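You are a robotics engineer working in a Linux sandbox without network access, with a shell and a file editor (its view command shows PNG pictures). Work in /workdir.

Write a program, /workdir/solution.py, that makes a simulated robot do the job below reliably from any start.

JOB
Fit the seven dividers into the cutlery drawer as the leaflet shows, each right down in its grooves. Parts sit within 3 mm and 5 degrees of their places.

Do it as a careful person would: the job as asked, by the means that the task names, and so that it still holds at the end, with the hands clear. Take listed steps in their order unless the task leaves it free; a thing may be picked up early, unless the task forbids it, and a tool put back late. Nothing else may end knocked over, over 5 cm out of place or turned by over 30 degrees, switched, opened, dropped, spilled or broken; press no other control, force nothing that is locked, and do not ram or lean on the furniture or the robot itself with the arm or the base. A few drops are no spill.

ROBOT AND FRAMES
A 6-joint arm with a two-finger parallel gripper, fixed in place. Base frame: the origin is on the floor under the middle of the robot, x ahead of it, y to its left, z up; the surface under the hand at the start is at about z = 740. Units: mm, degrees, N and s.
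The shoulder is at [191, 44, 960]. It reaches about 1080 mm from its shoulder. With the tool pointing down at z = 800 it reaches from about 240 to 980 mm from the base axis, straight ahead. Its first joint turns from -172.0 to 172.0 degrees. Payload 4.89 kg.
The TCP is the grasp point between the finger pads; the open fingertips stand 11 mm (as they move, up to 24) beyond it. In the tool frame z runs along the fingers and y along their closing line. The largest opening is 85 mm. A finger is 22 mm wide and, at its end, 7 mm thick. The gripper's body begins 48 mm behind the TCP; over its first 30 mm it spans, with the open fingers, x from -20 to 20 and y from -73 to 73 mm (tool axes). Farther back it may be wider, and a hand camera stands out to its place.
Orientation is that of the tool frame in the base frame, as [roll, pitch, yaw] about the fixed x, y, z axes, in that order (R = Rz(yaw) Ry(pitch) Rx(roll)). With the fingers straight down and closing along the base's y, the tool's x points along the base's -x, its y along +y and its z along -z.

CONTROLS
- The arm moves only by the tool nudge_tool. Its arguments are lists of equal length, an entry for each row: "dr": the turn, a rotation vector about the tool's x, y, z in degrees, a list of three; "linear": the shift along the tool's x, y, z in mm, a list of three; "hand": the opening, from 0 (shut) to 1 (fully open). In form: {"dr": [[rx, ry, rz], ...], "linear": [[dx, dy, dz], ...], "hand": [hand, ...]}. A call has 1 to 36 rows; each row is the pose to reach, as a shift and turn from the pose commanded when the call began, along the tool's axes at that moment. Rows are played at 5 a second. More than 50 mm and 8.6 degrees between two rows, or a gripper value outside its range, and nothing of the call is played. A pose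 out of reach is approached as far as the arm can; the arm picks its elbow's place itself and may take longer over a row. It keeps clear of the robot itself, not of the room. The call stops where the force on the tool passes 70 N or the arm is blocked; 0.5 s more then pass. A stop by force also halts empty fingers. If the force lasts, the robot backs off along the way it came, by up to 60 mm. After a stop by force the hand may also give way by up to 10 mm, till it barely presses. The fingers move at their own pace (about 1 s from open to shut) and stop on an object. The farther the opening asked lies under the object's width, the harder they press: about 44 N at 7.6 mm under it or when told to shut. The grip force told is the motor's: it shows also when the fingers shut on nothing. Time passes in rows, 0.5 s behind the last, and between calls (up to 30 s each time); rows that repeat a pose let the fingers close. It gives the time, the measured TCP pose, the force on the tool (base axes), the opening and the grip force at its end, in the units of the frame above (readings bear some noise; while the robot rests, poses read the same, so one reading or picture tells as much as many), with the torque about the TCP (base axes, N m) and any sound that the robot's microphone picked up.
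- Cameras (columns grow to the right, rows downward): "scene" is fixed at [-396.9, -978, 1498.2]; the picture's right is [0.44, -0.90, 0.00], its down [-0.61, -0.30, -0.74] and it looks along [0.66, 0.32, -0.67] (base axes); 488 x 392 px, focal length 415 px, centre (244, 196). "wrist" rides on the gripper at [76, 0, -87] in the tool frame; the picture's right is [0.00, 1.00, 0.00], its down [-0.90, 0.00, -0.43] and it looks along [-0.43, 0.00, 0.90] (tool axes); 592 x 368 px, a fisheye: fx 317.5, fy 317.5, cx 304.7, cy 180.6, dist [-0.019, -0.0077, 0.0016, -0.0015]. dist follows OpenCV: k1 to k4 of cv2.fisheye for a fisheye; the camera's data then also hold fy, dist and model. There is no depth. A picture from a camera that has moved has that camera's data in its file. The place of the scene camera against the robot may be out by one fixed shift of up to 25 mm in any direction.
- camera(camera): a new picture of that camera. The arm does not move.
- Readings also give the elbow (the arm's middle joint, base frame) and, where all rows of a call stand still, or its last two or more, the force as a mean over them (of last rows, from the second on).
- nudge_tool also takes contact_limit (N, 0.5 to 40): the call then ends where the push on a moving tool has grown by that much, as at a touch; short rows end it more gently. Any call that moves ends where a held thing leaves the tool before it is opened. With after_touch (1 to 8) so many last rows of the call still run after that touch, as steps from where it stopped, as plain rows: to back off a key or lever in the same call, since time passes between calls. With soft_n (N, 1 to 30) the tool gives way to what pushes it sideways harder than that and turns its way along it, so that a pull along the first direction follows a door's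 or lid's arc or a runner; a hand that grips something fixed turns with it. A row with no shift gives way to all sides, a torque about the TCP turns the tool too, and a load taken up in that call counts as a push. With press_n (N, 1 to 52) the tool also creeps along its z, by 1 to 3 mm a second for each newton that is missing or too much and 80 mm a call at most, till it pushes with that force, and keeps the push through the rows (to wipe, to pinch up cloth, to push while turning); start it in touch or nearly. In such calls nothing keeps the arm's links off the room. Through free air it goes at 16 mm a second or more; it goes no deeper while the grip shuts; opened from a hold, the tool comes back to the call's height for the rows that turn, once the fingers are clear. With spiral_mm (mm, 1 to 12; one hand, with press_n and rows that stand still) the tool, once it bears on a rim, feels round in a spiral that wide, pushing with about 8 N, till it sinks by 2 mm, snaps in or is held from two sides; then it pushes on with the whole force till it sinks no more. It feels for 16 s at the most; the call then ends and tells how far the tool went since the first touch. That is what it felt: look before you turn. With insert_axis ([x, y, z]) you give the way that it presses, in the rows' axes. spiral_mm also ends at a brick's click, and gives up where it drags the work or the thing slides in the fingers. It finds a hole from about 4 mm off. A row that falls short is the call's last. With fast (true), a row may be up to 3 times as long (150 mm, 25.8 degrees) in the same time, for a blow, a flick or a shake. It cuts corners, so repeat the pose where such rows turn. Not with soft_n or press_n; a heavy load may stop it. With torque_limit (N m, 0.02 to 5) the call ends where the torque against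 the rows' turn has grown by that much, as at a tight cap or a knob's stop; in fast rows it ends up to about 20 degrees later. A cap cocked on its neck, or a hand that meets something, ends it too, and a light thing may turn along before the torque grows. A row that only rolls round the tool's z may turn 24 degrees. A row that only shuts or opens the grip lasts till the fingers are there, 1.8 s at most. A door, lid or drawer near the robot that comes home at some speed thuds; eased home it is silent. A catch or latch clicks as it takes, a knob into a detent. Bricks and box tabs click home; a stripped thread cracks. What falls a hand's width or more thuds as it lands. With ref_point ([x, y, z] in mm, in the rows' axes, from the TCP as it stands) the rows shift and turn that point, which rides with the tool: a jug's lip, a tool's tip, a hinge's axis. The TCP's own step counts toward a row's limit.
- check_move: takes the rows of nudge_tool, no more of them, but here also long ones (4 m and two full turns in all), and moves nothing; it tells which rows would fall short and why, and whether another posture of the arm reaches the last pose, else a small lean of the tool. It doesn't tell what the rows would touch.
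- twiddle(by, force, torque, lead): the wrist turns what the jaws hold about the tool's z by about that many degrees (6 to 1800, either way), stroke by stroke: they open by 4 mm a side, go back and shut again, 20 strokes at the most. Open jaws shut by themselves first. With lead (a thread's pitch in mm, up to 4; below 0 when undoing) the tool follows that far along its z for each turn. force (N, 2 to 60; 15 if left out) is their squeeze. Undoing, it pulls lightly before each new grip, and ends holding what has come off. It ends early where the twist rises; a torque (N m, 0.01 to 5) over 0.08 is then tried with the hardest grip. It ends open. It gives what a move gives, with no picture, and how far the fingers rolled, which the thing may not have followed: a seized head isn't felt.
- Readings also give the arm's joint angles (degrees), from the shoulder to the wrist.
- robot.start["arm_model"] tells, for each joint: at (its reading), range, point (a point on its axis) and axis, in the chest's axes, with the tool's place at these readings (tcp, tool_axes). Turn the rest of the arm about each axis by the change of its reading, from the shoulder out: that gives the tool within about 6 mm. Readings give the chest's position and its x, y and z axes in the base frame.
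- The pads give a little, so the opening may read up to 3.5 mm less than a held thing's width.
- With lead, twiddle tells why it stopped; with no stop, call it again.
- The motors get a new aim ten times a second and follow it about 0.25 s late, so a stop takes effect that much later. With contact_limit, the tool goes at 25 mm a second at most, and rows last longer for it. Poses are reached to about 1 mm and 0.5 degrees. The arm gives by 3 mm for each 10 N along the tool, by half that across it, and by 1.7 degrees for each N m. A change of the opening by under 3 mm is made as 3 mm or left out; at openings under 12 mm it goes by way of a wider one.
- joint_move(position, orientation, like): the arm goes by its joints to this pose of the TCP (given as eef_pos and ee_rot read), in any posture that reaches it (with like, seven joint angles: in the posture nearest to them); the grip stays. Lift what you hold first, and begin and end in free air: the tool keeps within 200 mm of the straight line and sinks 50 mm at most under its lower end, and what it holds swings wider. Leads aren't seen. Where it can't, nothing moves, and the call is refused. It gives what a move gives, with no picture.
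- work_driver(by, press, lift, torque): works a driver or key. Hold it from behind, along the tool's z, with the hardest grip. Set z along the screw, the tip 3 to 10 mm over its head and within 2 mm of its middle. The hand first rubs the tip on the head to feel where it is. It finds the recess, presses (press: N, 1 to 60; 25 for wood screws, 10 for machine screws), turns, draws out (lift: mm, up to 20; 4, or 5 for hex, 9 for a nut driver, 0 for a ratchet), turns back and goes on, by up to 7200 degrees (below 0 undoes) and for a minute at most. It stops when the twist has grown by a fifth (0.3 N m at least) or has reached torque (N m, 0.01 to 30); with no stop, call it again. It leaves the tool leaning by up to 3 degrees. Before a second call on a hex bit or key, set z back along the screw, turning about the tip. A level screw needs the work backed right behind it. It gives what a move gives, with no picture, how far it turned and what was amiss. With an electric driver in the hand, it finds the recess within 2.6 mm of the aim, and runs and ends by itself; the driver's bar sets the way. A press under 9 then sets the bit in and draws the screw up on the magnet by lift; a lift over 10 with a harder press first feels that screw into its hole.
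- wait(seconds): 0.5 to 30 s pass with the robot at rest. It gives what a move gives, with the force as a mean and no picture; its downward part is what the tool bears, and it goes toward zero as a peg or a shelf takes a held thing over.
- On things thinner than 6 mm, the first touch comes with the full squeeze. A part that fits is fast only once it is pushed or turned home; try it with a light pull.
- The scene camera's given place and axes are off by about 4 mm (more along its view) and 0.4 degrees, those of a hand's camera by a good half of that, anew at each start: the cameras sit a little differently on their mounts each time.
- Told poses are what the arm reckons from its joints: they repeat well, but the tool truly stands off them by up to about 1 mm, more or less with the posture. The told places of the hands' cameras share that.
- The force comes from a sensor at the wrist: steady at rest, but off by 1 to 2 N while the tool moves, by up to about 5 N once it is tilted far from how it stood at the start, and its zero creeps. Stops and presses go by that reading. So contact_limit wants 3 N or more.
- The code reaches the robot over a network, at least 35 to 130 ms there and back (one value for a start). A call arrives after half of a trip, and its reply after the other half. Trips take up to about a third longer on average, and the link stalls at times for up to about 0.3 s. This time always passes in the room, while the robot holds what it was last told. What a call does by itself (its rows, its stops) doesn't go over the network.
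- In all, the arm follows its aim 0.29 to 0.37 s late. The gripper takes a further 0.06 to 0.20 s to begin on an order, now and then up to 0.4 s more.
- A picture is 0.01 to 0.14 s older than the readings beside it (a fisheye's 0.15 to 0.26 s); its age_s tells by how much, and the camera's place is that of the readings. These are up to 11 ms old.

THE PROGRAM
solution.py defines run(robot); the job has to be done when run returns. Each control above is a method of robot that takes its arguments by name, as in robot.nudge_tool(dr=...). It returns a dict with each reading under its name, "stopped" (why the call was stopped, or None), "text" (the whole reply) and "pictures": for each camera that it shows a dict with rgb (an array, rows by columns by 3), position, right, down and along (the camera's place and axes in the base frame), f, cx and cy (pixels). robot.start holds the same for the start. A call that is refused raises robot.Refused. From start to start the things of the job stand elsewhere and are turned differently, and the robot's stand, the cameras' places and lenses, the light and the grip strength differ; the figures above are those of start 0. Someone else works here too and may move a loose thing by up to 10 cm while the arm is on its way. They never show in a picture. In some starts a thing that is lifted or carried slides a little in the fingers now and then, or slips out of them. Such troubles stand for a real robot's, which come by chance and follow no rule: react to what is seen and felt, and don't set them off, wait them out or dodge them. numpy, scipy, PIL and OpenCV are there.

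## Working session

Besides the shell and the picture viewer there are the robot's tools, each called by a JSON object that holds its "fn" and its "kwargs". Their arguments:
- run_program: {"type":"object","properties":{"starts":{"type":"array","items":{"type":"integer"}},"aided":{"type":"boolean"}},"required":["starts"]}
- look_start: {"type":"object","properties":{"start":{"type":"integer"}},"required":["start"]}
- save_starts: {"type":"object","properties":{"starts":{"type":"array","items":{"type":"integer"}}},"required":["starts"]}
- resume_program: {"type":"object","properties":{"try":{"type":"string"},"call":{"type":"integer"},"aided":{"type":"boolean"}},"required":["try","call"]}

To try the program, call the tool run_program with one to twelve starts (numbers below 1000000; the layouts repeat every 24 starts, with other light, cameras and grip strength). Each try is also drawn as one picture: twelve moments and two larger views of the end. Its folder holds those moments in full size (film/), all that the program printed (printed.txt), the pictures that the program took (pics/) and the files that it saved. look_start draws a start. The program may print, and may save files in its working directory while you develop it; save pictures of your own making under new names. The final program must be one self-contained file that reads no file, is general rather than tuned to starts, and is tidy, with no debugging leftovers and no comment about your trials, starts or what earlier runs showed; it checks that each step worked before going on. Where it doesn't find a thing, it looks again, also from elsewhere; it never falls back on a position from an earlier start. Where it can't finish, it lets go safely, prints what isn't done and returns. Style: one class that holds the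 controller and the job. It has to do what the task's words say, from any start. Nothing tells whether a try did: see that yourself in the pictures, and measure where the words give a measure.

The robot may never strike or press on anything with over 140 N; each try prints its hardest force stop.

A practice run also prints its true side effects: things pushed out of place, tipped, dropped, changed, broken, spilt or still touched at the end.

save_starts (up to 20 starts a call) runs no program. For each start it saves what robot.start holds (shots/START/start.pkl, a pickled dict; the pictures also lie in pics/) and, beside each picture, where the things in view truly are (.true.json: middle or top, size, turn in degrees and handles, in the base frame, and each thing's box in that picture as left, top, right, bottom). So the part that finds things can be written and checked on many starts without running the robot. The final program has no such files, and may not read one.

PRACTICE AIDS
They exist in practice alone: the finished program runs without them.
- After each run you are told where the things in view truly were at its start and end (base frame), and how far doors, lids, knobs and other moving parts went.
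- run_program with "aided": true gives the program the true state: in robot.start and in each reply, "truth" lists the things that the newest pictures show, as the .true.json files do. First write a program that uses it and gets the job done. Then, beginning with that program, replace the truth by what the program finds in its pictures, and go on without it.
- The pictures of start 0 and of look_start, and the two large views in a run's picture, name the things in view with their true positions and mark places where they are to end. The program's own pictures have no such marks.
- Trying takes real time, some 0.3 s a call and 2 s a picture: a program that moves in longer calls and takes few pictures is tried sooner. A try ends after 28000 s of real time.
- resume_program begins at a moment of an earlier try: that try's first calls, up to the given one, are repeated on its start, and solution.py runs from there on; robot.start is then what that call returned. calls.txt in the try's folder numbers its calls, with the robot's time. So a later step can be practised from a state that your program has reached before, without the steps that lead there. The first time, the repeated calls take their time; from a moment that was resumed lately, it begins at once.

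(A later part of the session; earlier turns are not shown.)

```bash
cd /workdir && cat src/a_head.py src/b_motion.py
```

```text
"""Fits the seven dividers into the cutlery drawer, in the order and at the places that the leaflet shows.

Things are found by colour in pictures of the hand camera and then measured by fitting the edges of box models.
Above the drawer one picture gives both the grooves and the held divider; the last millimetre is felt by force.
Poses are 4 x 4 matrices in the base frame; units are mm, degrees and N.
"""
from itertools import product
from types import SimpleNamespace

import cv2
import numpy as np
from numpy.linalg import inv, norm
from scipy.ndimage import map_coordinates
from scipy.spatial.transform import Rotation

# The drawer's frame lies on the table under the middle of its inside, with x away from the handle.
# A divider's frame lies in the middle of its lower edge, with x along it.
TABLE, FLOOR, RIM, PANEL, RACK, HEIGHT = 740.0, 12.0, 60.0, 95.0, 6.0, 46.0
LANE, SHORT_SLOTS, CROSS_SLOT = 36.67, (-130.0, -70.0, -10.0), 70.0
CARCASS = np.array([((-202, 202), (-117, 117), (0, FLOOR)), ((-220, -202), (-128, 128), (0, PANEL))]
                   + [((-202, 202), y, (FLOOR, RIM)) for y in ((-117, -108.5), (108.5, 117))]
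                   + [(x, (-108.5, 108.5), (FLOOR, RIM)) for x in ((-202, -193.5), (193.5, 202))])

# The leaflet's steps: kind, x, y and turn in the drawer's frame.
LEAFLET = [("long", 0, LANE, 0), ("long", 0, -LANE, 0), ("cross", CROSS_SLOT, 0, 90),
           ("short", -130, 73.6, 90), ("short", -10, 73.6, 90), ("short", -70, 0, 90), ("short", -130, -73.6, 90)]

# The ways round that look different, and where along each divider the fingers have room, the best first.
WAYS = {"drawer": (0, 180), "long": (0, 180), "cross": (0,), "short": (0,)}
GRIP_POINTS = {"long": (10, 10, 25, -30, 40, -45, 95, -95), "cross": (70, -70, 80, -80), "short": (0,)}

ARM_BASE = np.array([60.0, 0.0, 960.0])
OPEN, AJAR, SHUT = 1.0, 0.38, 0.0
ATTEMPTS = 7
GRIP_HEIGHT, CARRY_HEIGHT, SURVEY_HEIGHT = HEIGHT - 3, 925.0, 1090.0

# How far a fit may expect each of a pose's six axes to be off.
AXES = ("x", "y", "z", "roll", "pitch", "yaw")
FIXED = (1e-6,) * 6
ON_TABLE = (5, 5, 1e-6, 1e-6, 1e-6, 3)
STANDING = (5, 5, 0.2, 1e-6, 1e-6, 3)
GRIPPED = (3, 1, 0.5, 0.02, 0.2, 0.3)
IN_HAND = (0.3, 0.5, 0.5, 0.02, 0.4, 0.3)
IN_DRAWER = (1.5, 0.7, 4, 0.7, 1.5, 0.5)
FALLEN = (5, 5, 5, 8, 8, 8)
MOUNT = (3, 3, 3, 0.4, 0.4, 0.4)


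def frame(x=0.0, y=0.0, z=0.0, roll=0.0, pitch=0.0, yaw=0.0):
    pose = np.eye(4)
    pose[:3, :3] = Rotation.from_euler("xyz", [roll, pitch, yaw], degrees=True).as_matrix()
    pose[:3, 3] = x, y, z
    return pose


def twist(step, pivot=(0, 0, 0)):
    """The pose for a shift and a rotation vector about a point."""
    pose = np.eye(4)
    pose[:3, :3] = Rotation.from_rotvec(step[3:], degrees=True).as_matrix()
    pose[:3, 3] = step[:3] + pivot - pose[:3, :3] @ pivot
    return pose


def untwist(pose):
    return np.r_[pose[:3, 3], Rotation.from_matrix(pose[:3, :3]).as_rotvec(degrees=True)]


def span(half, count):
    return np.linspace(-half, half, count)


def apply(pose, points):
    return np.asarray(points) @ pose[:3, :3].T + pose[:3, 3]


def heading(vector):
    return np.degrees(np.arctan2(vector[1], vector[0]))


def wrap(angle):
    return (angle + 180) % 360 - 180


def angles(pose):
    return Rotation.from_matrix(pose[:3, :3]).as_euler("xyz", degrees=True)


def polar(pose):
    """A tool pose as distance and bearing from the arm's first axis, height, roll, pitch and yaw."""
    offset = pose[:3, 3] - ARM_BASE
    roll, pitch, yaw = angles(pose)
    return np.array([norm(offset[:2]), heading(offset), pose[2, 3], roll % 360, pitch, yaw])


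def unpolar(radius, bearing, z, roll, pitch, yaw):
    x, y = ARM_BASE[:2] + radius * np.array([np.cos(np.radians(bearing)), np.sin(np.radians(bearing))])
    return frame(x, y, z, roll, pitch, yaw)


def posture(pose):
    """For a tool pose: the arm's stretch, how far its elbow keeps from the mast beside it, its last joint,
    and how much the tool points back along the arm."""
    wrist = pose[:3, 3] - 242 * pose[:3, 2] - ARM_BASE
    first = heading(wrist) - np.degrees(np.arcsin(min(1, 133.6 / norm(wrist[:2]))))
    out, side, _ = frame(yaw=first)[:3, :3].T
    link = np.cross(pose[:3, 2], side)
    link /= norm(link)
    ahead, up = (wrist - 100 * link) @ out, (wrist - 100 * link)[2]
    stretch = np.hypot(ahead, up)
    bend = np.arccos(np.clip((425 ** 2 + stretch ** 2 - 392 ** 2) / (2 * 425 * stretch), -1, 1))
    lean = 90 - np.degrees(np.arctan2(up, ahead) + bend)
    last = heading([-link @ pose[:3, 0], link @ pose[:3, 1]])
    return stretch, first + 106 + 0.6 * max(0, lean - 30), last, -out @ pose[:3, 2]


def reachable(pose):
    stretch, room, last, _ = posture(pose)
    return 250 < stretch < 808 and room > 0 and abs(last) < 168


def within_reach(pose):
    """The pose itself, or a near one that the arm reaches."""
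    for _ in range(80):
        if reachable(pose):
            break
        stretch, room, last, _ = posture(pose)
        pose = unpolar(*polar(pose) + [10 * (int(stretch <= 250) - int(stretch >= 808)), int(room <= 0), 0, 0, 0,
                                       3 * np.sign(last) * (abs(last) >= 168)])
    return pose


def path(start, goal, step, turn=7.2):
    """Tool poses up to a goal, round the arm's base and the way round that the last joint allows."""
    change = polar(goal) - polar(start)
    twisting = change[1] - posture(goal)[2] + posture(start)[2]
    change[5] = twisting + wrap(change[5] - twisting)
    way = np.hypot(norm(change[[0, 2]]), np.radians(change[1]) * max(polar(goal)[0], polar(start)[0]))
    count = int(max(way / step, norm(change[3:]) / turn)) + 1
    return [unpolar(*polar(start) + change * (k + 1) / count) for k in range(count)]


def raised(pose, rise):
    return frame(z=rise) @ pose


def at_height(pose, z):
    return raised(pose, z - pose[2, 3])


def between(half, slots, width):
    """The stretches of -half..half that the slots leave standing."""
    cuts = [-half] + [slot + side * width / 2 for slot in slots for side in (-1, 1)] + [half]
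    return list(zip(cuts[::2], cuts[1::2]))


def solid(boxes, length, thickness):
    """A union of boxes, each given by its three ranges, with points sampled along its outer edges."""
    boxes = np.sort(np.array(boxes, float), axis=2)
    points, runs, outward = [], [], []
    for box, axis, sides in product(boxes, range(3), product((0, 1), repeat=2)):
        across = [k for k in range(3) if k != axis]
        count = int(max(np.ptp(box[axis]) / 4, np.clip(np.ptp(box[axis]) * 0.8, 3, 6)))
        edge, out = np.zeros((count, 3)), np.zeros((2, 3))
        edge[:, axis] = np.linspace(*box[axis], count + 2)[1:-1]
        edge[:, across] = box[across, sides]
        out[[0, 1], across] = 2 * np.array(sides) - 1
        beside = edge[:, None, None] + 0.1 * (np.array([[1, 1], [1, -1], [-1, 1]]) @ out)[:, None]
        edge = edge[~((beside > boxes[..., 0]) & (beside < boxes[..., 1])).all(3).any((1, 2))]
        points += list(edge)
        runs += [np.eye(3)[axis]] * len(edge)
        outward += [out.sum(0)] * len(edge)
    points, outward = np.array(points), np.array(outward)
    # Edges are rounded, so they show a little inside the box.
    return SimpleNamespace(boxes=boxes, points=points - 0.2 * outward, skin=points + 0.1 * outward,
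                           runs=np.array(runs), length=length, thickness=thickness)


def drawer_shape():
    boxes = list(CARCASS)
    for side in (-1, 1):
        boxes += [(x, (105 * side, 108.5 * side), (FLOOR, RIM))
                  for x in between(193.5, SHORT_SLOTS + (CROSS_SLOT,), 7.2)]
        boxes += [((190 * side, 193.5 * side), y, (FLOOR, RIM)) for y in between(105, (-LANE, LANE), 11.2)]
    return solid(boxes, 404, 234)


def long_shape():
    web = [((x - 3.6, x + 3.6), (-2, 2), (0, HEIGHT)) for x in SHORT_SLOTS]
    under_notch = [((CROSS_SLOT - 3.6, CROSS_SLOT + 3.6), (-5, 5), (0, HEIGHT / 2))]
    full = [(x, (-5, 5), (0, HEIGHT)) for x in between(192.5, SHORT_SLOTS + (CROSS_SLOT,), 7.2)]
    return solid(web + under_notch + full, 385, 10)


def cross_shape():
    legs = [(x, (-3, 3), (0, HEIGHT / 2)) for x in between(107, (-LANE, LANE), 11.2)]
    return solid(legs + [((-107, 107), (-3, 3), (HEIGHT / 2, HEIGHT))], 214, 6)


SHAPES = {"drawer": drawer_shape(), "long": long_shape(), "cross": cross_shape(),
          "short": solid([((-34.4, 34.4), (-3, 3), (0, HEIGHT))], 68.8, 6)}
STEPS = [(kind, frame(x, y, FLOOR, yaw=turn)) for kind, x, y, turn in LEAFLET]
HANDLE = solid([((-254, -220), (-60, 60), (53, 67))], 34, 120)
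HAND_CAMERA = np.array([((20, 100), (-25, 25), (-130, -70))])


def fingertip(width):
    """How far the fingertips stand beyond the TCP at an opening."""
    return 25.5 - 12 * (width / 85) ** 2


def gripper_boxes(width):
    """Boxes round the fingers and their links, in the tool's frame."""
    half, tip = width / 2, fingertip(width)
    boxes = []
    for side in (-1, 1):
        boxes += [((-13, 13), (side * (half - 0.5), side * (half + 10)), (tip - 42, tip)),
                  ((-17, 17), (side * (half + 1), side * (half + 19)), (tip - 60, tip - 20)),
                  ((-22, 22), (side * (half * 0.6 + 1), side * 76), (-60, tip - 46))]
    return np.sort(np.array(boxes, float), axis=2)


def hidden(points, eye, boxes):
    """Which of the points have one of the boxes between them and the eye."""
    way = (eye - points)[:, None, :, None]
    cuts = (boxes - points[:, None, :, None]) / np.where(abs(way) < 1e-9, 1e-9, way)
    enter, leave = cuts.min(3).max(2), cuts.max(3).min(2)
    return ((leave > enter) & (leave > 0) & (enter < 1)).any(1)


def camera_pose(picture):
    pose = frame(*picture["position"])
    pose[:3, :3] = Rotation.from_matrix(np.c_[picture["right"], picture["down"], picture["along"]]).as_matrix()
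    return pose


def project(lens, points):
    """Pixels of points given in the fisheye camera's frame."""
    radius = np.hypot(points[..., 0], points[..., 1]) + 1e-9
    angle = np.arctan2(radius, points[..., 2])
    bent = angle * np.polyval(list(lens["dist"])[::-1] + [1], np.minimum(angle, 1.3) ** 2)
    return points[..., :2] * (bent / radius)[..., None] * [lens["f"], lens["fy"]] + [lens["cx"], lens["cy"]]


def sample(image, pixels):
    return cv2.remap(image, pixels.astype(np.float32), None, cv2.INTER_LINEAR)


def edge_votes(image):
    """Eight pictures, one under the other, of how well an edge shows across each of eight directions."""
    column, row = np.meshgrid(*[np.arange(-4, 5)] * 2)
    votes = []
    for angle in np.arange(8) * np.pi / 8:
        across, along = np.cos(angle) * column + np.sin(angle) * row, np.cos(angle) * row - np.sin(angle) * column
        kernel = across * np.exp(-across ** 2 / 1.6 - along ** 2 / 6)
        change = (cv2.filter2D(image, -1, kernel / (kernel * across).sum()) ** 2).sum(2)
        vote = change / (change + 7 ** 2)
        votes.append(vote - cv2.blur(vote, (13, 13)))
    return np.vstack(votes)


def nearest_edges(image, pixels, normals, reach):
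    """Offset and strength of the clearest change of colour near each point, along its normal."""
    offsets = np.arange(-np.ceil(reach) - 2.25, np.ceil(reach) + 2.3, 0.5)
    line = pixels[:, None] + offsets[:, None] * normals[:, None]
    along = (normals[:, ::-1] * [1, -1])[:, None]
    colours = sum(cv2.remap(image, (line + k * along).astype(np.float32), None, cv2.INTER_CUBIC,
                            borderMode=cv2.BORDER_REPLICATE) for k in (-1, 0, 1)) / 3
    strength, offsets = norm(colours[:, 3:] - colours[:, :-3], axis=2), offsets[1:-4] + 0.75
    before, here, after = strength[:, :-2], strength[:, 1:-1], strength[:, 2:]
    peaks = here * ((here > before) & (here >= after))
    pick = np.arange(len(peaks)), np.argmax(peaks * np.exp(-(offsets / reach) ** 2), axis=1)
    fraction = 0.5 * (before - after)[pick] / np.minimum((before - 2 * here + after)[pick], -1e-6)
    return offsets[pick[1]] + 0.5 * np.clip(fraction, -1, 1), peaks[pick]


def best_bars(plan, cell, length, width, gap, count):
    """Column, row, turn and score of the rectangles that a plan fills best while it is empty round them."""
    size = len(plan)
    middle = (size - 1) / 2
    best, turns = np.full(plan.shape, -1.0, np.float32), np.zeros(plan.shape)

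    def means(image, size, shifts):
        blurred = cv2.blur(image, tuple(max(1, 2 * round(side / cell / 2 - 0.5) + 1) for side in size))
        return [np.roll(blurred, np.round(np.array(shift) / cell).astype(int), (1, 0)) for shift in shifts]

    for turn in np.arange(0, 180, 2.0):
        rotation = cv2.getRotationMatrix2D((middle, middle), turn, 1)
        turned = cv2.warpAffine(plan, rotation, (size, size))
        pieces = means(turned, (23, width), [(x, 0) for x in span(length / 2 - 12, round(length / 23))])
        sides = means(turned, (length, 6), [(0, y) for y in span(width / 2 + gap, 2)])
        ends = means(turned, (gap, width), [(x, 0) for x in span(length / 2 + 0.8 * gap, 2)])
        score = (np.min(pieces, 0) + np.mean(pieces, 0)) / 2 - 0.25 * sum(sides) - 0.6 * np.max(ends, 0)
        score = cv2.warpAffine(score, rotation, (size, size), flags=cv2.INTER_LINEAR | cv2.WARP_INVERSE_MAP)
        turns[score > best] = turn
        best = np.maximum(best, score)
    found = []
    for _ in range(count):
        row, column = np.unravel_index(np.argmax(best), best.shape)
        found.append((column, row, turns[row, column], best[row, column]))
        extent = (1.2 * length / cell, (width + 50) / cell)
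        corners = cv2.boxPoints(((float(column), float(row)), extent, turns[row, column]))
        cv2.fillPoly(best, [corners.round().astype(np.int32)], -1)
    return found



def best_plate(fill, cell, shape):
    """Pose and score of the divider that a grid of cells fills best while it is empty round its edges."""
    half, random = shape.length / 2, np.random.default_rng(0)
    along = span(half - 4, int(half / 9) + 2)
    inside = list(product(along, span(shape.thickness / 2 - 1, 2), span(HEIGHT / 2 - 4, 3)))
    ring = [(x, 0, z) for x, z in [*product(along, span(HEIGHT / 2 + 7, 2)), *product(span(half + 7, 2), span(15, 3))]]
    weights = np.r_[np.ones(len(inside)) / len(inside), -0.5 * np.ones(len(ring)) / len(ring)]
    chance = fill.ravel().astype(float) ** 3 + 1e-12
    middles = np.unravel_index(random.choice(fill.size, 8000, p=chance / chance.sum()), fill.shape)
    tries = np.c_[cell * np.transpose(middles), random.uniform(-1, 1, (8000, 3)) * [90, 2500 / half, 180]]
    for spread in np.geomspace(12, 0.4, 30):
        turns = Rotation.from_euler("xyz", tries[:, 3:], degrees=True).as_matrix()
        points = turns @ np.transpose(inside + ring) + tries[:, :3, None]
        scores = map_coordinates(fill, points.transpose(1, 0, 2) / cell, order=1) @ weights
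        best = tries[np.argsort(-scores)[:100]]
        steps = random.normal(size=(1500, 6)) * spread * [1, 1, 1, 2, 70 / half, 70 / half]
        tries = np.r_[best, np.repeat(best, 15, 0) + steps * (random.random((1500, 6)) < 0.5)]
    return frame(*best[0]), scores.max()

class DrawerFitter:
    """Holds the controller and the job."""

    def __init__(self, robot):
        self.robot = robot
        self.reading = robot.start
        self.aim = self.tool()
        self.hand = OPEN
        self.told_mount = inv(self.aim) @ camera_pose(robot.start["pictures"]["wrist"])
        self.mount_error = np.eye(4)
        self.cast = None
        self.wood = None
        self.drawer = None
        self.loose = []
        self.seated = []
        self.held = None
        self.released_at = None
        self.surveys = 0
        self.views = []

    # Moving

    def tool(self):
        return frame(*self.reading["eef_pos"], *self.reading["ee_rot"])

    def force(self):
        return np.array(self.reading.get("mean force", self.reading["ft_force"]))

    def play(self, poses, **options):
        """Runs the tool through the poses. Returns whether it came to the last one."""
        for first in range(0, len(poses), 20):
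            rows = np.round([untwist(inv(self.aim) @ pose) for pose in poses[first:first + 20]], 1)
            try:
                self.reading = self.robot.nudge_tool(dr=rows[:, 3:].tolist(), linear=rows[:, :3].tolist(),
                                                     hand=[self.hand] * len(rows), **options)
            except self.robot.Refused as refusal:
                print("A move was refused:", refusal)
                return False
            self.aim = self.aim @ twist(rows[-1])
            if self.reading["stopped"] or "out of reach" in self.reading["text"]:
                LOG("STOP", self.reading["stopped"], self.reading["text"][-420:].replace("\n", " | "))  # DEV
                self.aim = self.tool()
                return False
        return True

    def take_bearings(self):
        """At rest in free air the tool stands within half a step of its aim; any more is an error in the aim kept."""
        off = untwist(frame(*-self.aim[:3, 3]) @ self.tool() @ inv(self.aim) @ frame(*self.aim[:3, 3]))
        half_steps = np.array([0.7, 0.7, 0.7, 0.32, 0.32, 0.32])
        LOG("  off", np.round(off, 2))  # DEV
        self.aim = twist(off - np.clip(off, -half_steps, half_steps), self.aim[:3, 3]) @ self.aim

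    def move(self, *goals, step=45, rest=3, **options):
        """Goes to each goal in turn."""
        poses, start = [], self.aim
        for goal in goals:
            poses += path(start, goal, step)
            start = goal
        if len(poses) % 20 + rest > 20:
            return self.play(poses, **options) and self.play([start] * rest)
        return self.play(poses + [start] * rest, **options)

    def travel(self, goal):
        """Rises, goes across above everything low, and comes down on the goal."""
        height = max(goal[2, 3], self.aim[2, 3], CARRY_HEIGHT)
        start, end = (within_reach(at_height(pose, height)) for pose in (self.aim, goal))
        return self.move(start, *map(within_reach, path(start, end, 85, 22)), goal)

    def grip(self, opening):
        self.hand = opening
        self.play([self.aim] * 5)
```

```bash
cd /workdir && cat src/c_vision.py
```

```text
    # Seeing

    def look(self):
        self.take_bearings()
        reply = self.robot.camera(camera="wrist")
        DUMP(self, reply)  # DEV
        return self.view_from(reply["pictures"]["wrist"], self.reading["width"])

    def view_from(self, picture, width):
        told = camera_pose(picture)
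        image = picture["rgb"].astype(np.float32)
        logs = np.log(cv2.GaussianBlur(image, (0, 0), 0.7) + 3)
        image *= 200 / np.percentile(image, 90)
        image = 28 * np.sqrt(image + 30)
        return SimpleNamespace(lens=picture, told=told, tool=told @ inv(self.told_mount), fingers=gripper_boxes(width),
                               image=image, votes=edge_votes(image), tint=logs[..., :2] - logs[..., 1:])

    def look_at(self, point, distance, spin, pitch):
        """A view of a point, with the camera turned by spin from the robot's side of the hand."""
        turned = frame(roll=180, yaw=heading(point - ARM_BASE) + 180 + spin) @ frame(pitch=pitch)
        ahead = apply(turned @ self.told_mount, [0, -0.2 * distance, distance])
        self.travel(within_reach(frame(*point - ahead) @ turned))
        return self.look()

    def colour(self, view, kind):
        """How much each pixel looks like that kind of thing, and whether it is clear of the fingers."""
        red, yellow = np.moveaxis(view.tint, 2, 0)
        colour = (yellow - self.cast[1] - 0.1) / 0.1 if kind == "drawer" else (red - self.wood - 0.08) / 0.07
        clear = np.ones(red.shape, np.float32)
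        for box in view.fingers:
            outline = project(view.lens, apply(inv(self.told_mount @ self.mount_error), list(product(*box))))
            cv2.fillConvexPoly(clear, cv2.convexHull(outline.astype(np.int32)), 0)
        return np.clip(colour, 0, 1).astype(np.float32), clear

    def plan(self, views, kind, middle, cell, heights):
        """A map from above of where, within reach, the views agree on a kind's colour at all these heights."""
        steps = np.arange(-660.0, 661, cell)
        ground = np.dstack(np.broadcast_arrays(middle[0] + steps, middle[1] + steps[:, None], TABLE))
        total = weights = 0
        for view in views:
            camera = view.told @ self.mount_error
            colour, clear = self.colour(view, kind)
            pixels = [project(view.lens, apply(inv(camera), ground + [0, 0, z])) for z in heights]
            sight = camera[:3, 3] - ground
            steep = (sight[..., 2] / norm(sight, axis=2)) ** (6 if kind == "drawer" else 2)
            weight = steep * np.min([sample(clear, p) for p in pixels], 0)
            total = total + weight * np.mean([sample(colour, p) for p in pixels], 0)
            weights = weights + weight
        near = abs(norm((ground - ARM_BASE)[..., :2], axis=2) - 710) < 420
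        return SimpleNamespace(fill=(near * total / (weights + 1e-3)).astype(np.float32), ground=ground, cell=cell)

    def edges(self, view, shape, pose, others):
        """A shape's visible edge points, with their pixels, their normals there and how far each moves with it."""
        camera = view.told @ self.mount_error
        relative = inv(camera) @ pose
        points = apply(relative, shape.points)
        pixels = project(view.lens, points)
        run = project(view.lens, points + 0.1 * shape.runs @ relative[:3, :3].T) - pixels
        rows, columns = view.image.shape[:2]
        seen = (pixels > 4).all(1) & (pixels < [columns - 5, rows - 5]).all(1)
        seen &= norm(run, axis=1) * norm(points, axis=1) > 0.025 * view.lens["f"]
        for boxes, where in [(shape.boxes, pose), (view.fingers, view.tool)] + [(s.boxes, p) for s, p in others]:
            seen[seen] = ~hidden(apply(inv(where) @ pose, shape.skin[seen]), apply(inv(where), camera[:3, 3]), boxes)
        points, pixels, run = points[seen], pixels[seen], run[seen]
        normals = run[:, ::-1] * [-1, 1] / norm(run, axis=1)[:, None]
        slope = np.stack([((project(view.lens, points + 0.01 * axis) - pixels) * normals).sum(1) / 0.01
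                          for axis in np.eye(3)], 1)
        own = slope @ relative[:3, :3]
        return SimpleNamespace(view=view, relative=relative, points=shape.points[seen], pixels=pixels, normals=normals,
                               own=own, mount=-np.c_[slope, np.radians(np.cross(points, slope))],
                               flank=abs(own[:, 1]) > abs(own[:, 0]))

    def search(self, views, shape, pose, others, pivot=(0, 0, 0), flanks=0.5, doubt=0.0, **steps):
        """The pose that most edges vote for, on a grid of steps along the named axes of this one.

        Flanks have the given part of the say, and ends and grooves the rest. Each axis that moves costs doubt.
        """
        grid = np.array(list(product(*(np.atleast_1d(steps.get(axis, 0)) for axis in AXES))), float)
        turns = Rotation.from_rotvec(grid[:, 3:], degrees=True).as_matrix()
        shifts = grid[:, :3] + pivot - turns @ pivot
        sightings = [self.edges(view, shape, pose, others) for view in views]
        totals = np.bincount(np.concatenate([seen.flank for seen in sightings]), minlength=2)
        scores = -doubt * np.tanh(abs(grid) / 2).sum(1)
        for seen in sightings:
            weights = (np.array([1 - flanks, flanks]) / (totals + 1))[seen.flank.astype(int)]
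            every = np.maximum(1, totals // 250)[seen.flank.astype(int)]
            use = (np.arange(len(weights)) % every == 0) & (weights > 0)
            band = np.round(np.arctan2(*seen.normals[use].T[::-1]) * 8 / np.pi) % 8 * len(seen.view.image)
            for part in np.array_split(np.arange(len(grid)), len(grid) // 1000 + 1) if use.any() else ():
                points = seen.points[use] @ turns[part].transpose(0, 2, 1) + shifts[part, None]
                pixels = project(seen.view.lens, apply(seen.relative, points).astype(np.float32))
                pixels[..., 1] = np.clip(pixels[..., 1], 0, len(seen.view.image) - 1) + band
                scores[part] += sample(seen.view.votes, pixels) @ (weights * every)[use]
        return pose @ twist(grid[np.argmax(scores)], pivot)

    def fit(self, views, shape, pose, others, spread, pivot=(0, 0, 0), mount=FIXED, reaches=(3, 2, 1.5, 1.5)):
        """Draws a shape's edges onto the pictures'. Returns the pose and the shares found of flanks and of ends."""
        spread = np.r_[spread, mount]
        moved = np.zeros(12)
        for reach in reaches:
            rows = [np.column_stack([*nearest_edges(seen.view.image, seen.pixels, seen.normals, reach), seen.flank,
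                                     seen.own, np.radians(np.cross(seen.points - pivot, seen.own)), seen.mount])
                    for seen in (self.edges(view, shape, pose, others) for view in views) if len(seen.points)]
            if not rows:
                return pose, np.zeros(2)
            rows = np.vstack(rows)
            offset, strength, flank, moves = rows[:, 0], rows[:, 1], rows[:, 2] > 0, rows[:, 3:]
            if shape.thickness < 20 and len(views) == 1:
                moves[np.ix_(flank, [0, 2, 4])] = 0
            step = np.zeros(12)
            for _ in range(5):
                miss = offset - moves @ step
                weight = np.clip((strength - 4) / 30, 0, 1) / (1 + (3 * miss / reach) ** 2) ** 2
                step = np.linalg.solve(moves.T @ (moves * weight[:, None]) + np.diag(spread ** -2.0),
                                       moves.T @ (weight * offset) - moved / spread ** 2)
            moved += step
            pose = pose @ twist(step[:6], pivot)
            self.mount_error = self.mount_error @ twist(step[6:])
        found = (abs(miss) < 0.9) & (strength > 8)
        return pose, np.array([found[group].sum() / (group.sum() + 1) for group in (flank, ~flank)])

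    def measure(self, views, kind, pose, others, shift, swing, ways=(0,)):
        """Fits a thing that stands within shift and swing of a pose, trying each of the ways round."""
        shape, fits = SHAPES[kind], []
        for way in ways:
            start = pose @ frame(yaw=way)
            along, across, turn = span(1.4 * shift, 25), span(shift, 21), span(swing, 13)
            if kind == "drawer" or len(views) > 1:
                start = self.search(views, shape, start, others, x=along, y=across, yaw=turn)
            else:
                start = self.search(views, shape, start, others, flanks=1, y=span(shift, 41), yaw=turn)
                start = self.search(views, shape, start, others, flanks=0, x=span(2 * shift, 81))
            found, shares = self.fit(views, shape, start, others, STANDING)
            fits.append((found, shares.mean()))
        LOG("  measure", kind, np.round([f[1] for f in fits], 2))  # DEV
        return max(fits, key=lambda fit: fit[1])

    def candidates(self, views, plan, kind, count, taken):
        """Up to count things of a kind that stand on a plan, apart from those already taken."""
        shape, fill, found = SHAPES[kind], plan.fill.copy(), []
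        for other, pose in taken:
            fill[(abs(apply(inv(pose), plan.ground)[..., :2]) < [other.length / 2 + 20, other.thickness / 2 + 20]).all(2)] = 0
        for column, row, turn, score in best_bars(fill, plan.cell, shape.length, shape.thickness, 16, count):
            if score > 0.25 + 17 / shape.length:
                guess = frame(*plan.ground[row, column] + [0, 0, 0 if kind == "drawer" else RACK], yaw=turn)
                pose, share = self.measure(views, kind, guess, taken, 10, 1 + 600 / shape.length, WAYS[kind])
                LOG("  candidate", kind, round(score, 2), np.round(pose[:2, 3]), round(heading(pose[:, 0])))  # DEV
                if kind == "drawer" or share > 0.55:
                    found.append(pose)
        return found


    def stray(self, views, kind, middle, radius, cell):
        """The middle, in any attitude, of a divider whose colour no known one explains, and how well it matches."""
        corner = apply(inv(self.drawer), middle) * [1, 1, 0] - [radius, radius, cell]
        size = np.array([2 * radius, 2 * radius, PANEL + HEIGHT + 4 * cell]) // cell
        points = (np.moveaxis(np.indices(size.astype(int)), 0, 3) * cell + corner).astype(np.float32)
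        total = weights = 0
        for view in views:
            relative = inv(view.told @ self.mount_error) @ self.drawer
            colour, clear = self.colour(view, "divider")
            for shape, pose in self.standing():
                outline = project(view.lens, apply(relative @ inv(self.drawer) @ pose, shape.skin))
                cv2.fillConvexPoly(clear, cv2.convexHull(outline.astype(np.int32)), 0)
            pixels = project(view.lens, apply(relative, points)).reshape(len(points), -1, 2)
            weight = sample(cv2.erode(clear, np.ones((5, 5))), pixels).reshape(points.shape[:3])
            near = (abs(points) < [350, 250, PANEL]).all(3) & (weight > 0)
            weight[near] *= ~hidden(points[near], inv(relative)[:3, 3], CARCASS)
            total = total + weight * sample(colour, pixels).reshape(weight.shape)
            weights = weights + weight
        pose, score = best_plate((total / (weights + 0.4)) ** 2, cell, SHAPES[kind])
        return self.drawer @ frame(*corner) @ pose, score
```

```bash
cd /workdir && sed -n 1,420p src/d_job.py
```

```text
    # Finding things

    def others(self, with_held=None, apart_from=None):
        """What may hide other things: the seated dividers, and the held one in the given view."""
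        things = [(SHAPES[kind], self.drawer @ place) for kind, place in self.seated if place is not apart_from]
        return things + ([(SHAPES[self.held.kind], with_held.tool @ self.held.pose)] if with_held else [])

    def standing(self):
        """All dividers whose places are known."""
        return self.others() + [(SHAPES[kind], pose) for kind, pose in self.loose]

    def survey(self):
        """Looks over the bench, each time from other places, for the drawer and the loose dividers."""
        scene = self.robot.start["pictures"]["scene"]
        middle = np.array(scene["position"])
        middle += np.array(scene["along"]) * (TABLE - middle[2]) / scene["along"][2]
        widen, shift = 1 + 0.15 * (self.surveys % 5), (0, 50, -50)[self.surveys % 3]
        self.surveys += 1
        self.hand = OPEN
        views = []
        for radius, turn in ((500, 40), (500, 15), (500, -10), (600, -30), (790, -33), (790, -15), (700, 30)):
            bearing = heading(middle - ARM_BASE) + turn * widen
            self.travel(within_reach(unpolar(radius + shift, bearing, SURVEY_HEIGHT, 180, 0, bearing + 180)))
            views.append(self.look())
        if self.wood is None:
            self.cast = np.median([view.tint[::8, ::8] for view in views], axis=(0, 1, 2))
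        self.loose = []
        drawers = self.candidates(views, self.plan(views, "drawer", middle, 5, (RIM,)), "drawer", 1, [])
        if not drawers:
            return False
        close = [self.look_at(apply(drawers[0], [0, 0, RIM]), *view) for view in
                 ((300, 140, 15), (250, 70, 0), (240, 0, 20), (330, 0, 0), (250, -70, 20), (300, -140, 0))]
        if not self.calibrate(close, drawers[0]):
            return False
        self.views = views + close
        plan = self.plan(self.views, "divider", middle, 3, (24, 36, 48))
        for kind in ("long", "cross", "short"):
            taken = [(SHAPES["drawer"], self.drawer)] + [(SHAPES[k], pose) for k, pose in self.loose]
            found = self.candidates(views, plan, kind, self.missing(kind), taken)
            # One that stands where the hand last let go may stand awry; it is left for a closer look.
            found = [pose for pose in found if self.released_at is None or
                     (abs(apply(inv(pose), self.released_at)[:2]) > [SHAPES[kind].length / 2, 22]).any()]
            self.loose += [(kind, pose) for pose in sorted(found, key=lambda pose: polar(pose)[0])]
        return True

    def missing(self, kind):
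        """How many dividers of a kind are neither seated nor known to stand ready."""
        return sum(step[0] == kind for step in STEPS) - sum(part[0] == kind for part in self.seated + self.loose)

    def locate(self, kind, point):
        """The pose, in any attitude, of a divider near a point, if one is seen there."""
        self.hand = OPEN
        views = [self.look_at(point, 300, *view) for view in
                 ((150, 0), (90, -20), (35, -15), (0, 15), (-35, -15), (-90, -20))]
        return self.locate_in(views, kind, point)

    def locate_in(self, views, kind, point):
        drawer, share = self.measure(views, "drawer", self.drawer, self.others(), 15, 3)
        LOG("  drawer", round(share, 2), np.round(untwist(inv(self.drawer) @ drawer), 1))  # DEV
        if share < 0.55:
            return None
        self.drawer = drawer
        shape, pivot, fits = SHAPES[kind], np.array([0, 0, HEIGHT / 2]), []
        others = self.standing() + [(SHAPES["drawer"], self.drawer)]
        middle, score = self.stray(views, kind, point, shape.length / 2 + 40, 3)
        swing = span(300 / shape.length, 3)
        pose = self.search(views, shape, middle @ frame(*-pivot), others, pivot, flanks=1,
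                           y=span(6, 9), z=span(6, 9), roll=span(16, 9), pitch=swing, yaw=swing)
        pose, _ = self.fit(views, shape, pose, others, FALLEN, pivot)
        for roll, yaw in product((0, 180), repeat=2):
            way = pose @ frame(*pivot, roll=roll, yaw=yaw) @ frame(*-pivot)
            way = self.search(views, shape, way, others, flanks=0, x=span(15, 41))
            fits.append(self.fit(views, shape, way, others, FALLEN, pivot, reaches=(2, 1.5, 1.5)))
        pose, shares = max(fits, key=lambda fit: fit[1].sum() + 0.02 * fit[0][2, 2])
        LOG("  located", kind, round(score, 2), np.round([f[1] for f in fits], 2).tolist(), np.round(apply(pose, pivot), 1), np.round(angles(pose), 1), "coarse", np.round(middle[:3, 3]), np.round(angles(middle)))  # DEV
        return pose if score > 0.2 and shares[0] > 0.5 else None

    def calibrate(self, views, guess):
        """Finds, from views all round the drawer, its pose, its colour and how the camera sits on the hand."""
        shape, fits = SHAPES["drawer"], []
        for way in WAYS["drawer"]:
            self.mount_error = np.eye(4)
            pose = frame(*guess[:2, 3], TABLE, yaw=heading(guess[:, 0]) + way)
            others = [(SHAPES[kind], pose @ place) for kind, place in self.seated]
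            pose = self.search(views, shape, pose, others, x=span(15, 21), y=span(15, 21), yaw=span(2, 9))
            pose, _ = self.fit(views, shape, pose, others, ON_TABLE, mount=MOUNT, reaches=(7, 5, 3, 2, 1.5, 1.5))
            shares = [self.fit([view], shape, pose, others, FIXED, reaches=(1.5,))[1].mean() for view in views]
            fits.append((shares, pose, self.mount_error))
        shares, pose, mount_error = max(fits, key=lambda fit: sum(fit[0]))
        LOG("calibrated", np.round(untwist(mount_error), 2), np.round(pose[:3, 3], 1), np.round(shares, 2))  # DEV
        self.mount_error = np.eye(4)
        if np.mean(shares) < 0.65:
            return False
        self.drawer, self.mount_error = pose, mount_error
        if self.wood is None:
            floor = apply(pose, list(product(span(100, 9), span(40, 9), [FLOOR])))[None]
            self.wood = np.median([sample(view.tint, project(view.lens, apply(inv(view.told), floor)))[..., 0]
                                   for view in views[2:4]])
        return True

    def check_drawer(self, view):
        """Measures the drawer anew. Returns whether it is still where it was."""
        pose, share = self.measure([view], "drawer", self.drawer, self.others(view), 6, 1.5)
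        change = untwist(inv(self.drawer) @ pose)
        LOG("  drawer moved", np.round(change, 2))  # DEV
        if share < 0.6 or norm(change[:2]) > 4 or abs(change[5]) > 1:
            return False
        self.drawer = pose
        return True

    def check_held(self, spread, view, **steps):
        """Measures how the divider lies in the fingers, which may be off by these steps. Returns if it was seen."""
        shape, pivot = SHAPES[self.held.kind], apply(inv(self.held.pose), [0, 0, 17])
        pose = self.search([view], shape, view.tool @ self.held.pose, [], pivot, doubt=0.03, **steps)
        pose, (flanks, ends) = self.fit([view], shape, pose, [], spread, pivot, reaches=(1.5, 1.5))
        LOG("  held", *np.round([flanks, ends], 2), np.round(untwist(inv(frame(*pivot)) @ inv(view.tool @ self.held.pose) @ pose @ frame(*pivot)), 2), self.reading["width"])  # DEV
        if flanks < 0.35 or ends < 0.25:
            return False
        self.held.pose = inv(view.tool) @ pose
        return True

    def follow_held(self, view, touched=False):
        """A divider may slide down and droop in the fingers; one that has touched something may have swung."""
        swing = 12 if touched else SHAPES[self.held.kind].length / 60
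        return self.holds() and self.check_held(IN_HAND, view, x=span(1.5, 7) if touched else span(0.6, 3),
                                                y=span(0.8, 5), z=np.arange(-26, 13, 0.5),
                                                pitch=span(swing, 2 * int(2 * swing) + 3))

    def trim_mount(self):
        """The pads centre the divider between them, so any offset that the camera sees comes of its own lean."""
        offset, far = apply(self.held.pose, [0, 0, HEIGHT])[1], 250
        lean = twist(np.array([0, 0, 0, -np.degrees(offset / far), 0, 0]), (0, 0, far))
        self.mount_error = inv(self.told_mount) @ lean @ self.told_mount @ self.mount_error
        self.held.pose = frame(y=-offset) @ self.held.pose

    def inspect(self, views, kind, place):
        """How far the top of the divider at a place stands off where it belongs, if one is seen there."""
        self.drawer, _ = self.fit(views, SHAPES["drawer"], self.drawer, self.others(), STANDING)
        shape, pose = SHAPES[kind], self.drawer @ place
        others = self.others(apart_from=place) + [(SHAPES["drawer"], self.drawer)]
        found = self.search(views, shape, pose, others, flanks=0.7, doubt=0.03, y=span(1, 5), z=np.arange(-1, 42, 0.5))
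        found, shares = self.fit(views, shape, found, others, IN_DRAWER)
        tops = np.array([[-shape.length / 2, 0, HEIGHT], [shape.length / 2, 0, HEIGHT]])
        off = apply(inv(pose) @ found, tops) - tops
        LOG("  check", np.round(shares, 2), np.round(off.ravel(), 1))  # DEV
        return abs(off).max() if shares[0] > 0.65 else None

    # Handling a divider

    def places(self, kind, place):
        """The poses in which a divider sits at its place; those that are alike at both ends have two."""
        return [self.drawer @ place @ frame(yaw=way) for way in ((0,) if kind == "long" else (0, 180))]

    def choose_grip(self, kind, pose, place):
        """The tool's pose in the divider's frame: upright and near the middle as far as the arm's reach allows."""
        best = None
        for (rank, along), way, lean in product(enumerate(GRIP_POINTS[kind]), (0, 180), (0, -8, -15, -22, -29)):
            grip = frame(along, 0, GRIP_HEIGHT, roll=180, yaw=way) @ frame(pitch=lean)
            if kind == "cross" and (along > 0) != (way == 0):
                continue
            ends = [[raised(part @ grip, rise) for rise in (0, 75)] for part in [pose] + self.places(kind, place)]
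            fine = [all(map(reachable, end)) for end in ends]
            cost = rank // 2 - lean / 3 + abs(posture(ends[0][0])[2]) / 200
            if fine[0] and any(fine[1:]) and (best is None or cost < best[0]):
                best = cost, grip

    def holds(self):
        return self.held is not None and -3.5 < self.reading["width"] - SHAPES[self.held.kind].thickness < 2

    def approach(self, kind, pose, place):
        """Goes above a standing divider and measures it from there. Returns its pose and the grip, if it is there."""
        self.hand = AJAR
        others = [(SHAPES[other], where) for other, where in self.loose]
        for _ in range(3):
            grip = self.choose_grip(kind, pose, place)
            if grip is None or not self.travel(raised(pose @ grip, 75)):
                break
            seen, share = self.measure([self.look()], kind, pose, others, 8, 1 + 300 / SHAPES[kind].length, WAYS[kind])
            LOG("  pick", kind, np.round(untwist(inv(pose) @ seen), 1), "grip", np.round(grip[0, 3]), np.round(polar(pose @ grip)))  # DEV
            if share < 0.45:
                break
            if seen[:, 0] @ pose[:, 0] > 0:
                return seen, grip
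            pose = seen
        return None, None

    def take(self, kind, pose, grip):
        """Takes a divider by its faces and lifts it. Returns whether it is in the hand and still held deeply."""
        if not (self.move(raised(pose @ grip, 45), rest=0) and self.move(pose @ grip, step=8, contact_limit=12)):
            return False
        self.grip(SHUT)
        # The pads square the divider up between them; along them it stays where it stood.
        x, _, z, _, pitch, _ = untwist(inv(pose @ grip) @ self.tool())
        self.held = SimpleNamespace(kind=kind, pose=inv(grip @ frame(x, 0, z, pitch=pitch)), home=pose)
        if not self.holds():
            return False
        self.check_held(GRIPPED, self.look(), x=span(4, 33), y=span(3, 25))
        start = self.aim
        lifted = self.move(raised(start, 20), step=7, rest=0) and self.move(raised(start, 75), step=25)
        if not (lifted and self.follow_held(self.look())):
            return False
        self.trim_mount()
        return inv(self.held.pose)[2, 3] < GRIP_HEIGHT + 8

    def tool_for(self, place):
        """The tool's pose that seats the held divider."""
        poses = [pose @ inv(self.held.pose) for pose in self.places(self.held.kind, place)]
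        return min(poses, key=lambda pose: (not reachable(at_height(pose, CARRY_HEIGHT)),
                                            abs(posture(pose)[2] - posture(self.aim)[2])))

    def near_side(self):
        """The sign of the drawer's y on the robot's side of it."""
        return np.sign(apply(inv(self.drawer), ARM_BASE)[1])

    def carry(self, goal):
        """Brings the held divider above a pose of the tool, keeping over the table and short of the leaflet."""
        start, goal = (within_reach(at_height(pose, CARRY_HEIGHT)) for pose in (self.aim, goal))
        away = -self.near_side() * self.drawer[:3, 1]
        ends = apply(self.held.pose, np.outer(span(SHAPES[self.held.kind].length / 2, 2), [1, 0, 0]))
        stops = []
        for pose in [start] + path(start, goal, 30, 6.5):
            too_far = max(0, ((apply(pose, ends) - self.drawer[:3, 3]) @ away).max() - 175)
            stops.append(within_reach(frame(*-too_far * away) @ pose))
        return self.move(start, *stops, goal, step=40)

    def line_up(self, place, touched):
        """Comes down to just above the grooves, measuring divider and drawer in the same pictures."""
        view = self.look()
        if not (self.follow_held(view, touched) and self.check_drawer(view)):
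            return False
        seat = self.tool_for(place)
        if not self.move(at_height(seat, self.aim[2, 3]), raised(seat, RIM - FLOOR + 8), step=20):
            return False
        view = self.look()
        return self.follow_held(view) and self.check_drawer(view)

    def lower(self, place):
        """Lets the divider down its grooves, giving way sideways and circling where it catches."""
        seat, tare, shift, stuck = self.tool_for(place), self.force(), np.zeros(3), 0
        for rise in (51, 49, 47, 45, 43, 41, 38, 32, 26, 23, 20, 14):
            for radius in (0, 1.0, 1.8, 2.6):
                pose = frame(*shift) @ raised(seat, rise)
                circle = [frame(radius * np.cos(a), radius * np.sin(a)) @ pose for a in np.arange(9) * np.pi / 4]
                if not (self.play(circle + [pose] * 4) if radius else self.move(pose, step=3, rest=4)):
                    return False
                push = self.force() - tare
                LOG("    ", rise, radius, "F", np.round(self.drawer[:3, :3].T @ push, 1), "T", np.round(self.drawer[:3, :3].T @ self.reading["ft_torque"], 2), "at", np.round((inv(self.drawer) @ self.tool() @ self.held.pose)[:3, 3] - place[:3, 3], 1))  # DEV
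                if norm(push[:2]) > 0.9:
                    shift[:2] += np.clip(0.3 * push[:2], -0.8, 0.8)
                if push[2] < (1.2 if rise > 35 else 2.5):
                    break
            else:
                stuck += 1
                if stuck > 2 or push[2] > 8:
                    return False
        for rise in (8, 4, 2, 0, -1.5, -3, -4.5, -6, -8, -10):
            if not self.move(frame(*shift) @ raised(seat, rise), step=3):
                return False
            if (self.force() - tare)[2] > 6:
                break
        LOG("  seated", round(self.tool()[2, 3] - seat[2, 3], 1), np.round(self.force() - tare, 1), np.round(shift, 1))  # DEV
        return True

    def insert(self, place):
        """Seats the held divider, lifting it clear to begin anew where it catches."""
        if not self.carry(self.tool_for(place)):
            return False
        above = self.aim
        for attempt in range(3):
            if self.line_up(place, attempt > 0) and self.lower(place):
                return True
            LOG("INSERT FAILED")  # DEV
            if not self.holds():
                break
            self.move(at_height(self.aim, above[2, 3]), above, step=8)
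        return False

    def put_back(self):
        """Stands the divider in the hand, if there is one, where it came from, and lets go."""
        if self.holds():
            LOG("PUT BACK")  # DEV
            home = self.held.home @ inv(self.held.pose)
            if norm((home - self.aim)[:2, 3]) > 30:
                self.carry(home)
            if self.move(at_height(home, self.aim[2, 3]), raised(home, 45), step=20):
                self.move(raised(home, -8), step=4, contact_limit=5)
        self.let_go()

    def let_go(self):
        self.grip(AJAR)
        self.held, self.released_at = None, self.aim[:3, 3]
        self.move(raised(self.aim, 35), step=12, rest=0)

    def settle(self, kind, place):
        """Looks from both sides whether a divider is right down at its place, and presses on it if it stands high."""
        grip = self.choose_grip(kind, self.drawer @ place, place)
        for _ in range(0 if grip is None else 3):
            self.hand, views = AJAR, []
            for side in (-70, 70):
                self.travel(within_reach(raised(self.drawer @ place @ grip, 100) @ frame(y=side)))
                views.append(self.look())
            off = self.inspect(views, kind, place)
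            if off is None or off < 2.7:
                return off is not None
            LOG("PRESS")  # DEV
            self.hand = SHUT
            if self.move(raised(self.drawer @ place @ grip, 75)):
                self.move(raised(self.drawer @ place @ grip, 20), step=4, contact_limit=15)
        return False

    # Standing up a fallen divider

    def perch(self):
        """A spot on the drawer's front or back where the level hand can stand a divider, and the way to its free end.

        The hand points along the spot's y, and back along the arm, which keeps the wrist up off the table.
        """
        near = self.near_side()
        for (x, y, z), way in product(((-211, 117, PANEL), (196, 106, RIM)), (1, -1)):
            spot = self.drawer @ frame(x, y * near, z, yaw=90 * way)
            tool = spot @ frame(28 * near * way, 0, HEIGHT / 2, roll=-90)
            if posture(tool)[3] > 0.45 and reachable(tool) and reachable(at_height(tool, CARRY_HEIGHT)):
                return spot, near * way
        return None, None

    def obstacles(self):
        things = self.standing() + [(SHAPES["drawer"], self.drawer), (HANDLE, self.drawer)]
        return np.vstack([apply(pose, shape.points) for shape, pose in things])

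    def pinches(self, kind, flat, grips, goal):
        """Ways to take a fallen divider by its edges and bring it to a goal, those with most room first.

        Each has the tool's pose with the fingertips level with the upper face, the opening, and the frame to carry.
        """
        shape, ways = SHAPES[kind], []
        roll, pitch, yaw = angles(flat)
        carried = frame(*flat[:3, 3], np.clip((roll + 45) % 90 - 45, -12, 12), pitch, yaw)
        for (x, y, turn), way in product(grips, (0, 180)):
            tool = carried @ frame(x, y, pitch=np.clip(pitch, -20, 20) - pitch) @ frame(roll=180, yaw=turn + way)
            edges = [span(shape.length / 2, 2), [y]] if turn else [[x], span(HEIGHT / 2, 2)]
            corners = apply(inv(tool) @ flat, list(product(*edges, span(shape.thickness / 2, 2))))
            opening = np.ptp(corners[:, 1]) + 8
            tool = tool @ frame(z=min(10, corners[1::2, 2].max()) - fingertip(opening))
            hand = np.vstack([gripper_boxes(opening), HAND_CAMERA])
            in_way = hidden(apply(inv(tool @ frame(z=5)), self.obstacles()), np.array([0, 0, 1e5]), hand).sum()
            if all(map(reachable, (tool, tool @ frame(z=-60), goal @ inv(carried) @ tool))):
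                cost = in_way + np.hypot(x, y) / 30 + turn / 30 + abs(posture(tool)[2]) / 200
                ways.append((cost, tool, opening, carried))
        LOG("  pinches", np.round(sorted(way[0] for way in ways), 1)[:8])  # DEV
        return [way[1:] for way in sorted(ways, key=lambda way: way[0])]

    def pinch(self, tool, opening):
        """Feels its way down beside a fallen divider, and grips it if the fingertips get past its upper face."""
        self.hand = opening / 85
        if not self.travel(tool @ frame(z=-70)):
            return False
        if self.move(tool @ frame(z=-8), step=5, rest=0, contact_limit=5):
            self.move(tool @ frame(z=14), step=2, contact_limit=4)
        depth = (inv(tool) @ self.tool())[2, 3]
        LOG("  pinch depth", round(depth, 1), self.force())  # DEV
        if depth > 1:
            self.grip(SHUT)
            LOG("  pinched", self.reading["width"], round(opening), round((inv(tool) @ self.tool())[2, 3], 1), self.force())  # DEV
            if self.reading["width"] > 2:
                return True
            self.grip(opening / 85)
        self.move(tool @ frame(z=-70), step=12)
        return False

    def shift(self, kind, carried, goal):
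        """Brings a pinched divider to a goal, or back where it lay if that fails, and sets it down by touch."""
        self.held = SimpleNamespace(kind=kind, pose=inv(self.tool()) @ carried)
        end, gripped = goal @ inv(self.held.pose), self.aim
        arrived = self.move(raised(gripped, 50), step=5, contact_limit=8) and self.carry(end)
        if self.reading["width"] > 2:
            end = end if arrived else gripped
            if not arrived or self.move(raised(end, 40), step=20):
                self.move(raised(end, -8), step=2.5, contact_limit=4)
        LOG("  set down", arrived, np.round(untwist(inv(end) @ self.tool()), 1), self.reading["width"])  # DEV
        self.grip(np.clip(self.reading["width"] + 10, 58, 85) / 85)
        self.held, self.released_at = None, self.aim[:3, 3]
        self.move(self.aim @ frame(z=-45), step=9)
        return arrived

    def drag(self, point):
        """Sets the shut fingertips on a divider that leaves them no room, and slides it away from what is near."""
        offsets = point - self.obstacles()
        away = (offsets / norm(offsets, axis=1, keepdims=True) ** 5).sum(0) * [1, 1, 0]
        tool = min((frame(*point, roll=180, yaw=heading(away) + way) for way in (0, 180)),
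                   key=lambda tool: abs(posture(tool)[2]))
        self.hand = SHUT
        LOG("  drag", np.round(self.drawer[:3, :3].T @ away / norm(away), 2))  # DEV
        if self.travel(raised(tool, 90)):
            self.move(raised(tool, fingertip(0) - 3), step=2.5, contact_limit=3)
            self.move(frame(*18 * away / norm(away)) @ raised(self.aim, -1), step=3, contact_limit=8)
            self.move(raised(self.aim, 60), step=12)

    def recover(self, kind):
        """Finds a divider that has fallen, lays it on the drawer's front, grips it anew and stands it up there.

        Returns whether it then stands ready.
        """
        shape, score = SHAPES[kind], 0
        if self.released_at is not None:
            middle, score = self.stray(self.views, kind, self.released_at, shape.length / 2 + 170, 5)
        if score < 0.15:
            middle, score = self.stray(self.views, kind, self.drawer[:3, 3], 600, 7)
        point = middle[:3, 3]
        LOG("RECOVER", kind, round(score, 2), np.round(point), np.round(apply(inv(self.drawer), point)))  # DEV
        for _ in range(6):
            pose = self.locate(kind, point) if polar(frame(*point))[0] > 350 else None
            if pose is not None and abs(angles(pose)[0]) < 15 and abs(angles(pose)[1]) < 25:
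                self.loose.insert(0, (kind, pose))
                return True
            spot, out = self.perch()
            if pose is None or spot is None:
                break
            # The divider's middle, with z out of its upper face and y towards its top edge.
            flat = pose @ frame(z=HEIGHT / 2, roll=90, yaw=180 * (pose[2, 1] > 0))
```

```bash
cd /workdir && sed -n 421,900p src/d_job.py
```

```text
            goal = spot @ frame(-47 * out, 0, shape.thickness / 2)
            grips = [(x, 0, 0) for x in span(min(shape.length / 2 - 12, 100), 9)]
            if norm(untwist(inv(goal) @ flat)) < 25:
                goal, grips = spot @ frame(z=HEIGHT / 2, roll=90), [(28 * out, 0, 0)]
            elif kind == "short" and abs(angles(flat)[1]) < 10:
                grips += [(0, y, 90) for y in span(12, 3)]
            point = flat[:3, 3]
            for tool, opening, carried in self.pinches(kind, flat, grips, goal)[:6]:
                if self.pinch(tool, opening):
                    if not self.shift(kind, carried, goal):
                        return False
                    point = goal[:3, 3]
                    break
            else:
                self.drag(point)
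        return False

    # The job

    def fetch(self, kind, place):
        """Takes the next divider of that kind in hand, and takes it anew if it slips as it is lifted."""
        _, pose = self.loose.pop([part[0] for part in self.loose].index(kind))
        for _ in range(3):
            pose, grip = self.approach(kind, pose, place)
            if pose is None:
                break
            if self.take(kind, pose, grip):
                return True
            LOG("TAKE FAILED", self.held is not None, self.holds())  # DEV
            self.put_back()
        return False

    def fit_divider(self, kind, place):
        """Fetches a divider and seats it. Wherever a step fails, it looks round and begins anew."""
        for _ in range(ATTEMPTS):
            if not self.missing(kind) or self.recover(kind):
                if self.fetch(kind, place) and self.insert(place):
                    self.let_go()
                    if self.settle(kind, place):
                        return True
                else:
                    self.put_back()
            LOG("AGAIN")  # DEV
            if self.survey() and self.settle(kind, place):
                return True
        return False

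    def run(self):
        if any(self.survey() for _ in range(4)):
            for kind, place in STEPS:
                LOG("=====", kind, place[:2, 3], self.reading["clock"])  # DEV
                if not self.fit_divider(kind, place):
                    break
                self.seated.append((kind, place))
            LOG("===== final check", self.reading["clock"])  # DEV
            self.seated = [step for step in self.seated if self.settle(*step)]
        else:
            print("The drawer was not found.")
        self.hand = OPEN
        self.travel(within_reach(at_height(self.aim, SURVEY_HEIGHT)))
        for number, (kind, place) in enumerate(STEPS, 1):
            if not any(place is done for _, done in self.seated):
                print(f"Not done: divider {number} of {len(STEPS)}, a {kind} one, is not seen right down in its grooves.")


def run(robot):
    DrawerFitter(robot).run()


def LOG(*words):  # DEV
    with open("log.txt", "a") as file:  # DEV
        print(*words, file=file)  # DEV


def DUMP(self, reply):  # DEV
    import pickle, copy  # DEV
    self.count = getattr(self, "count", 0) + 1  # DEV
    LOG("  pic", self.count)  # DEV
    state = {k: copy.deepcopy(v) for k, v in vars(self).items() if k not in ("robot", "reading", "views")}  # DEV
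    state["reading"] = {k: v for k, v in self.reading.items() if k != "pictures"}  # DEV
    state["truth"] = reply.get("truth")  # DEV
    with open("states.pkl", "ab") as file:  # DEV
        pickle.dump(state, file)  # DEV
```

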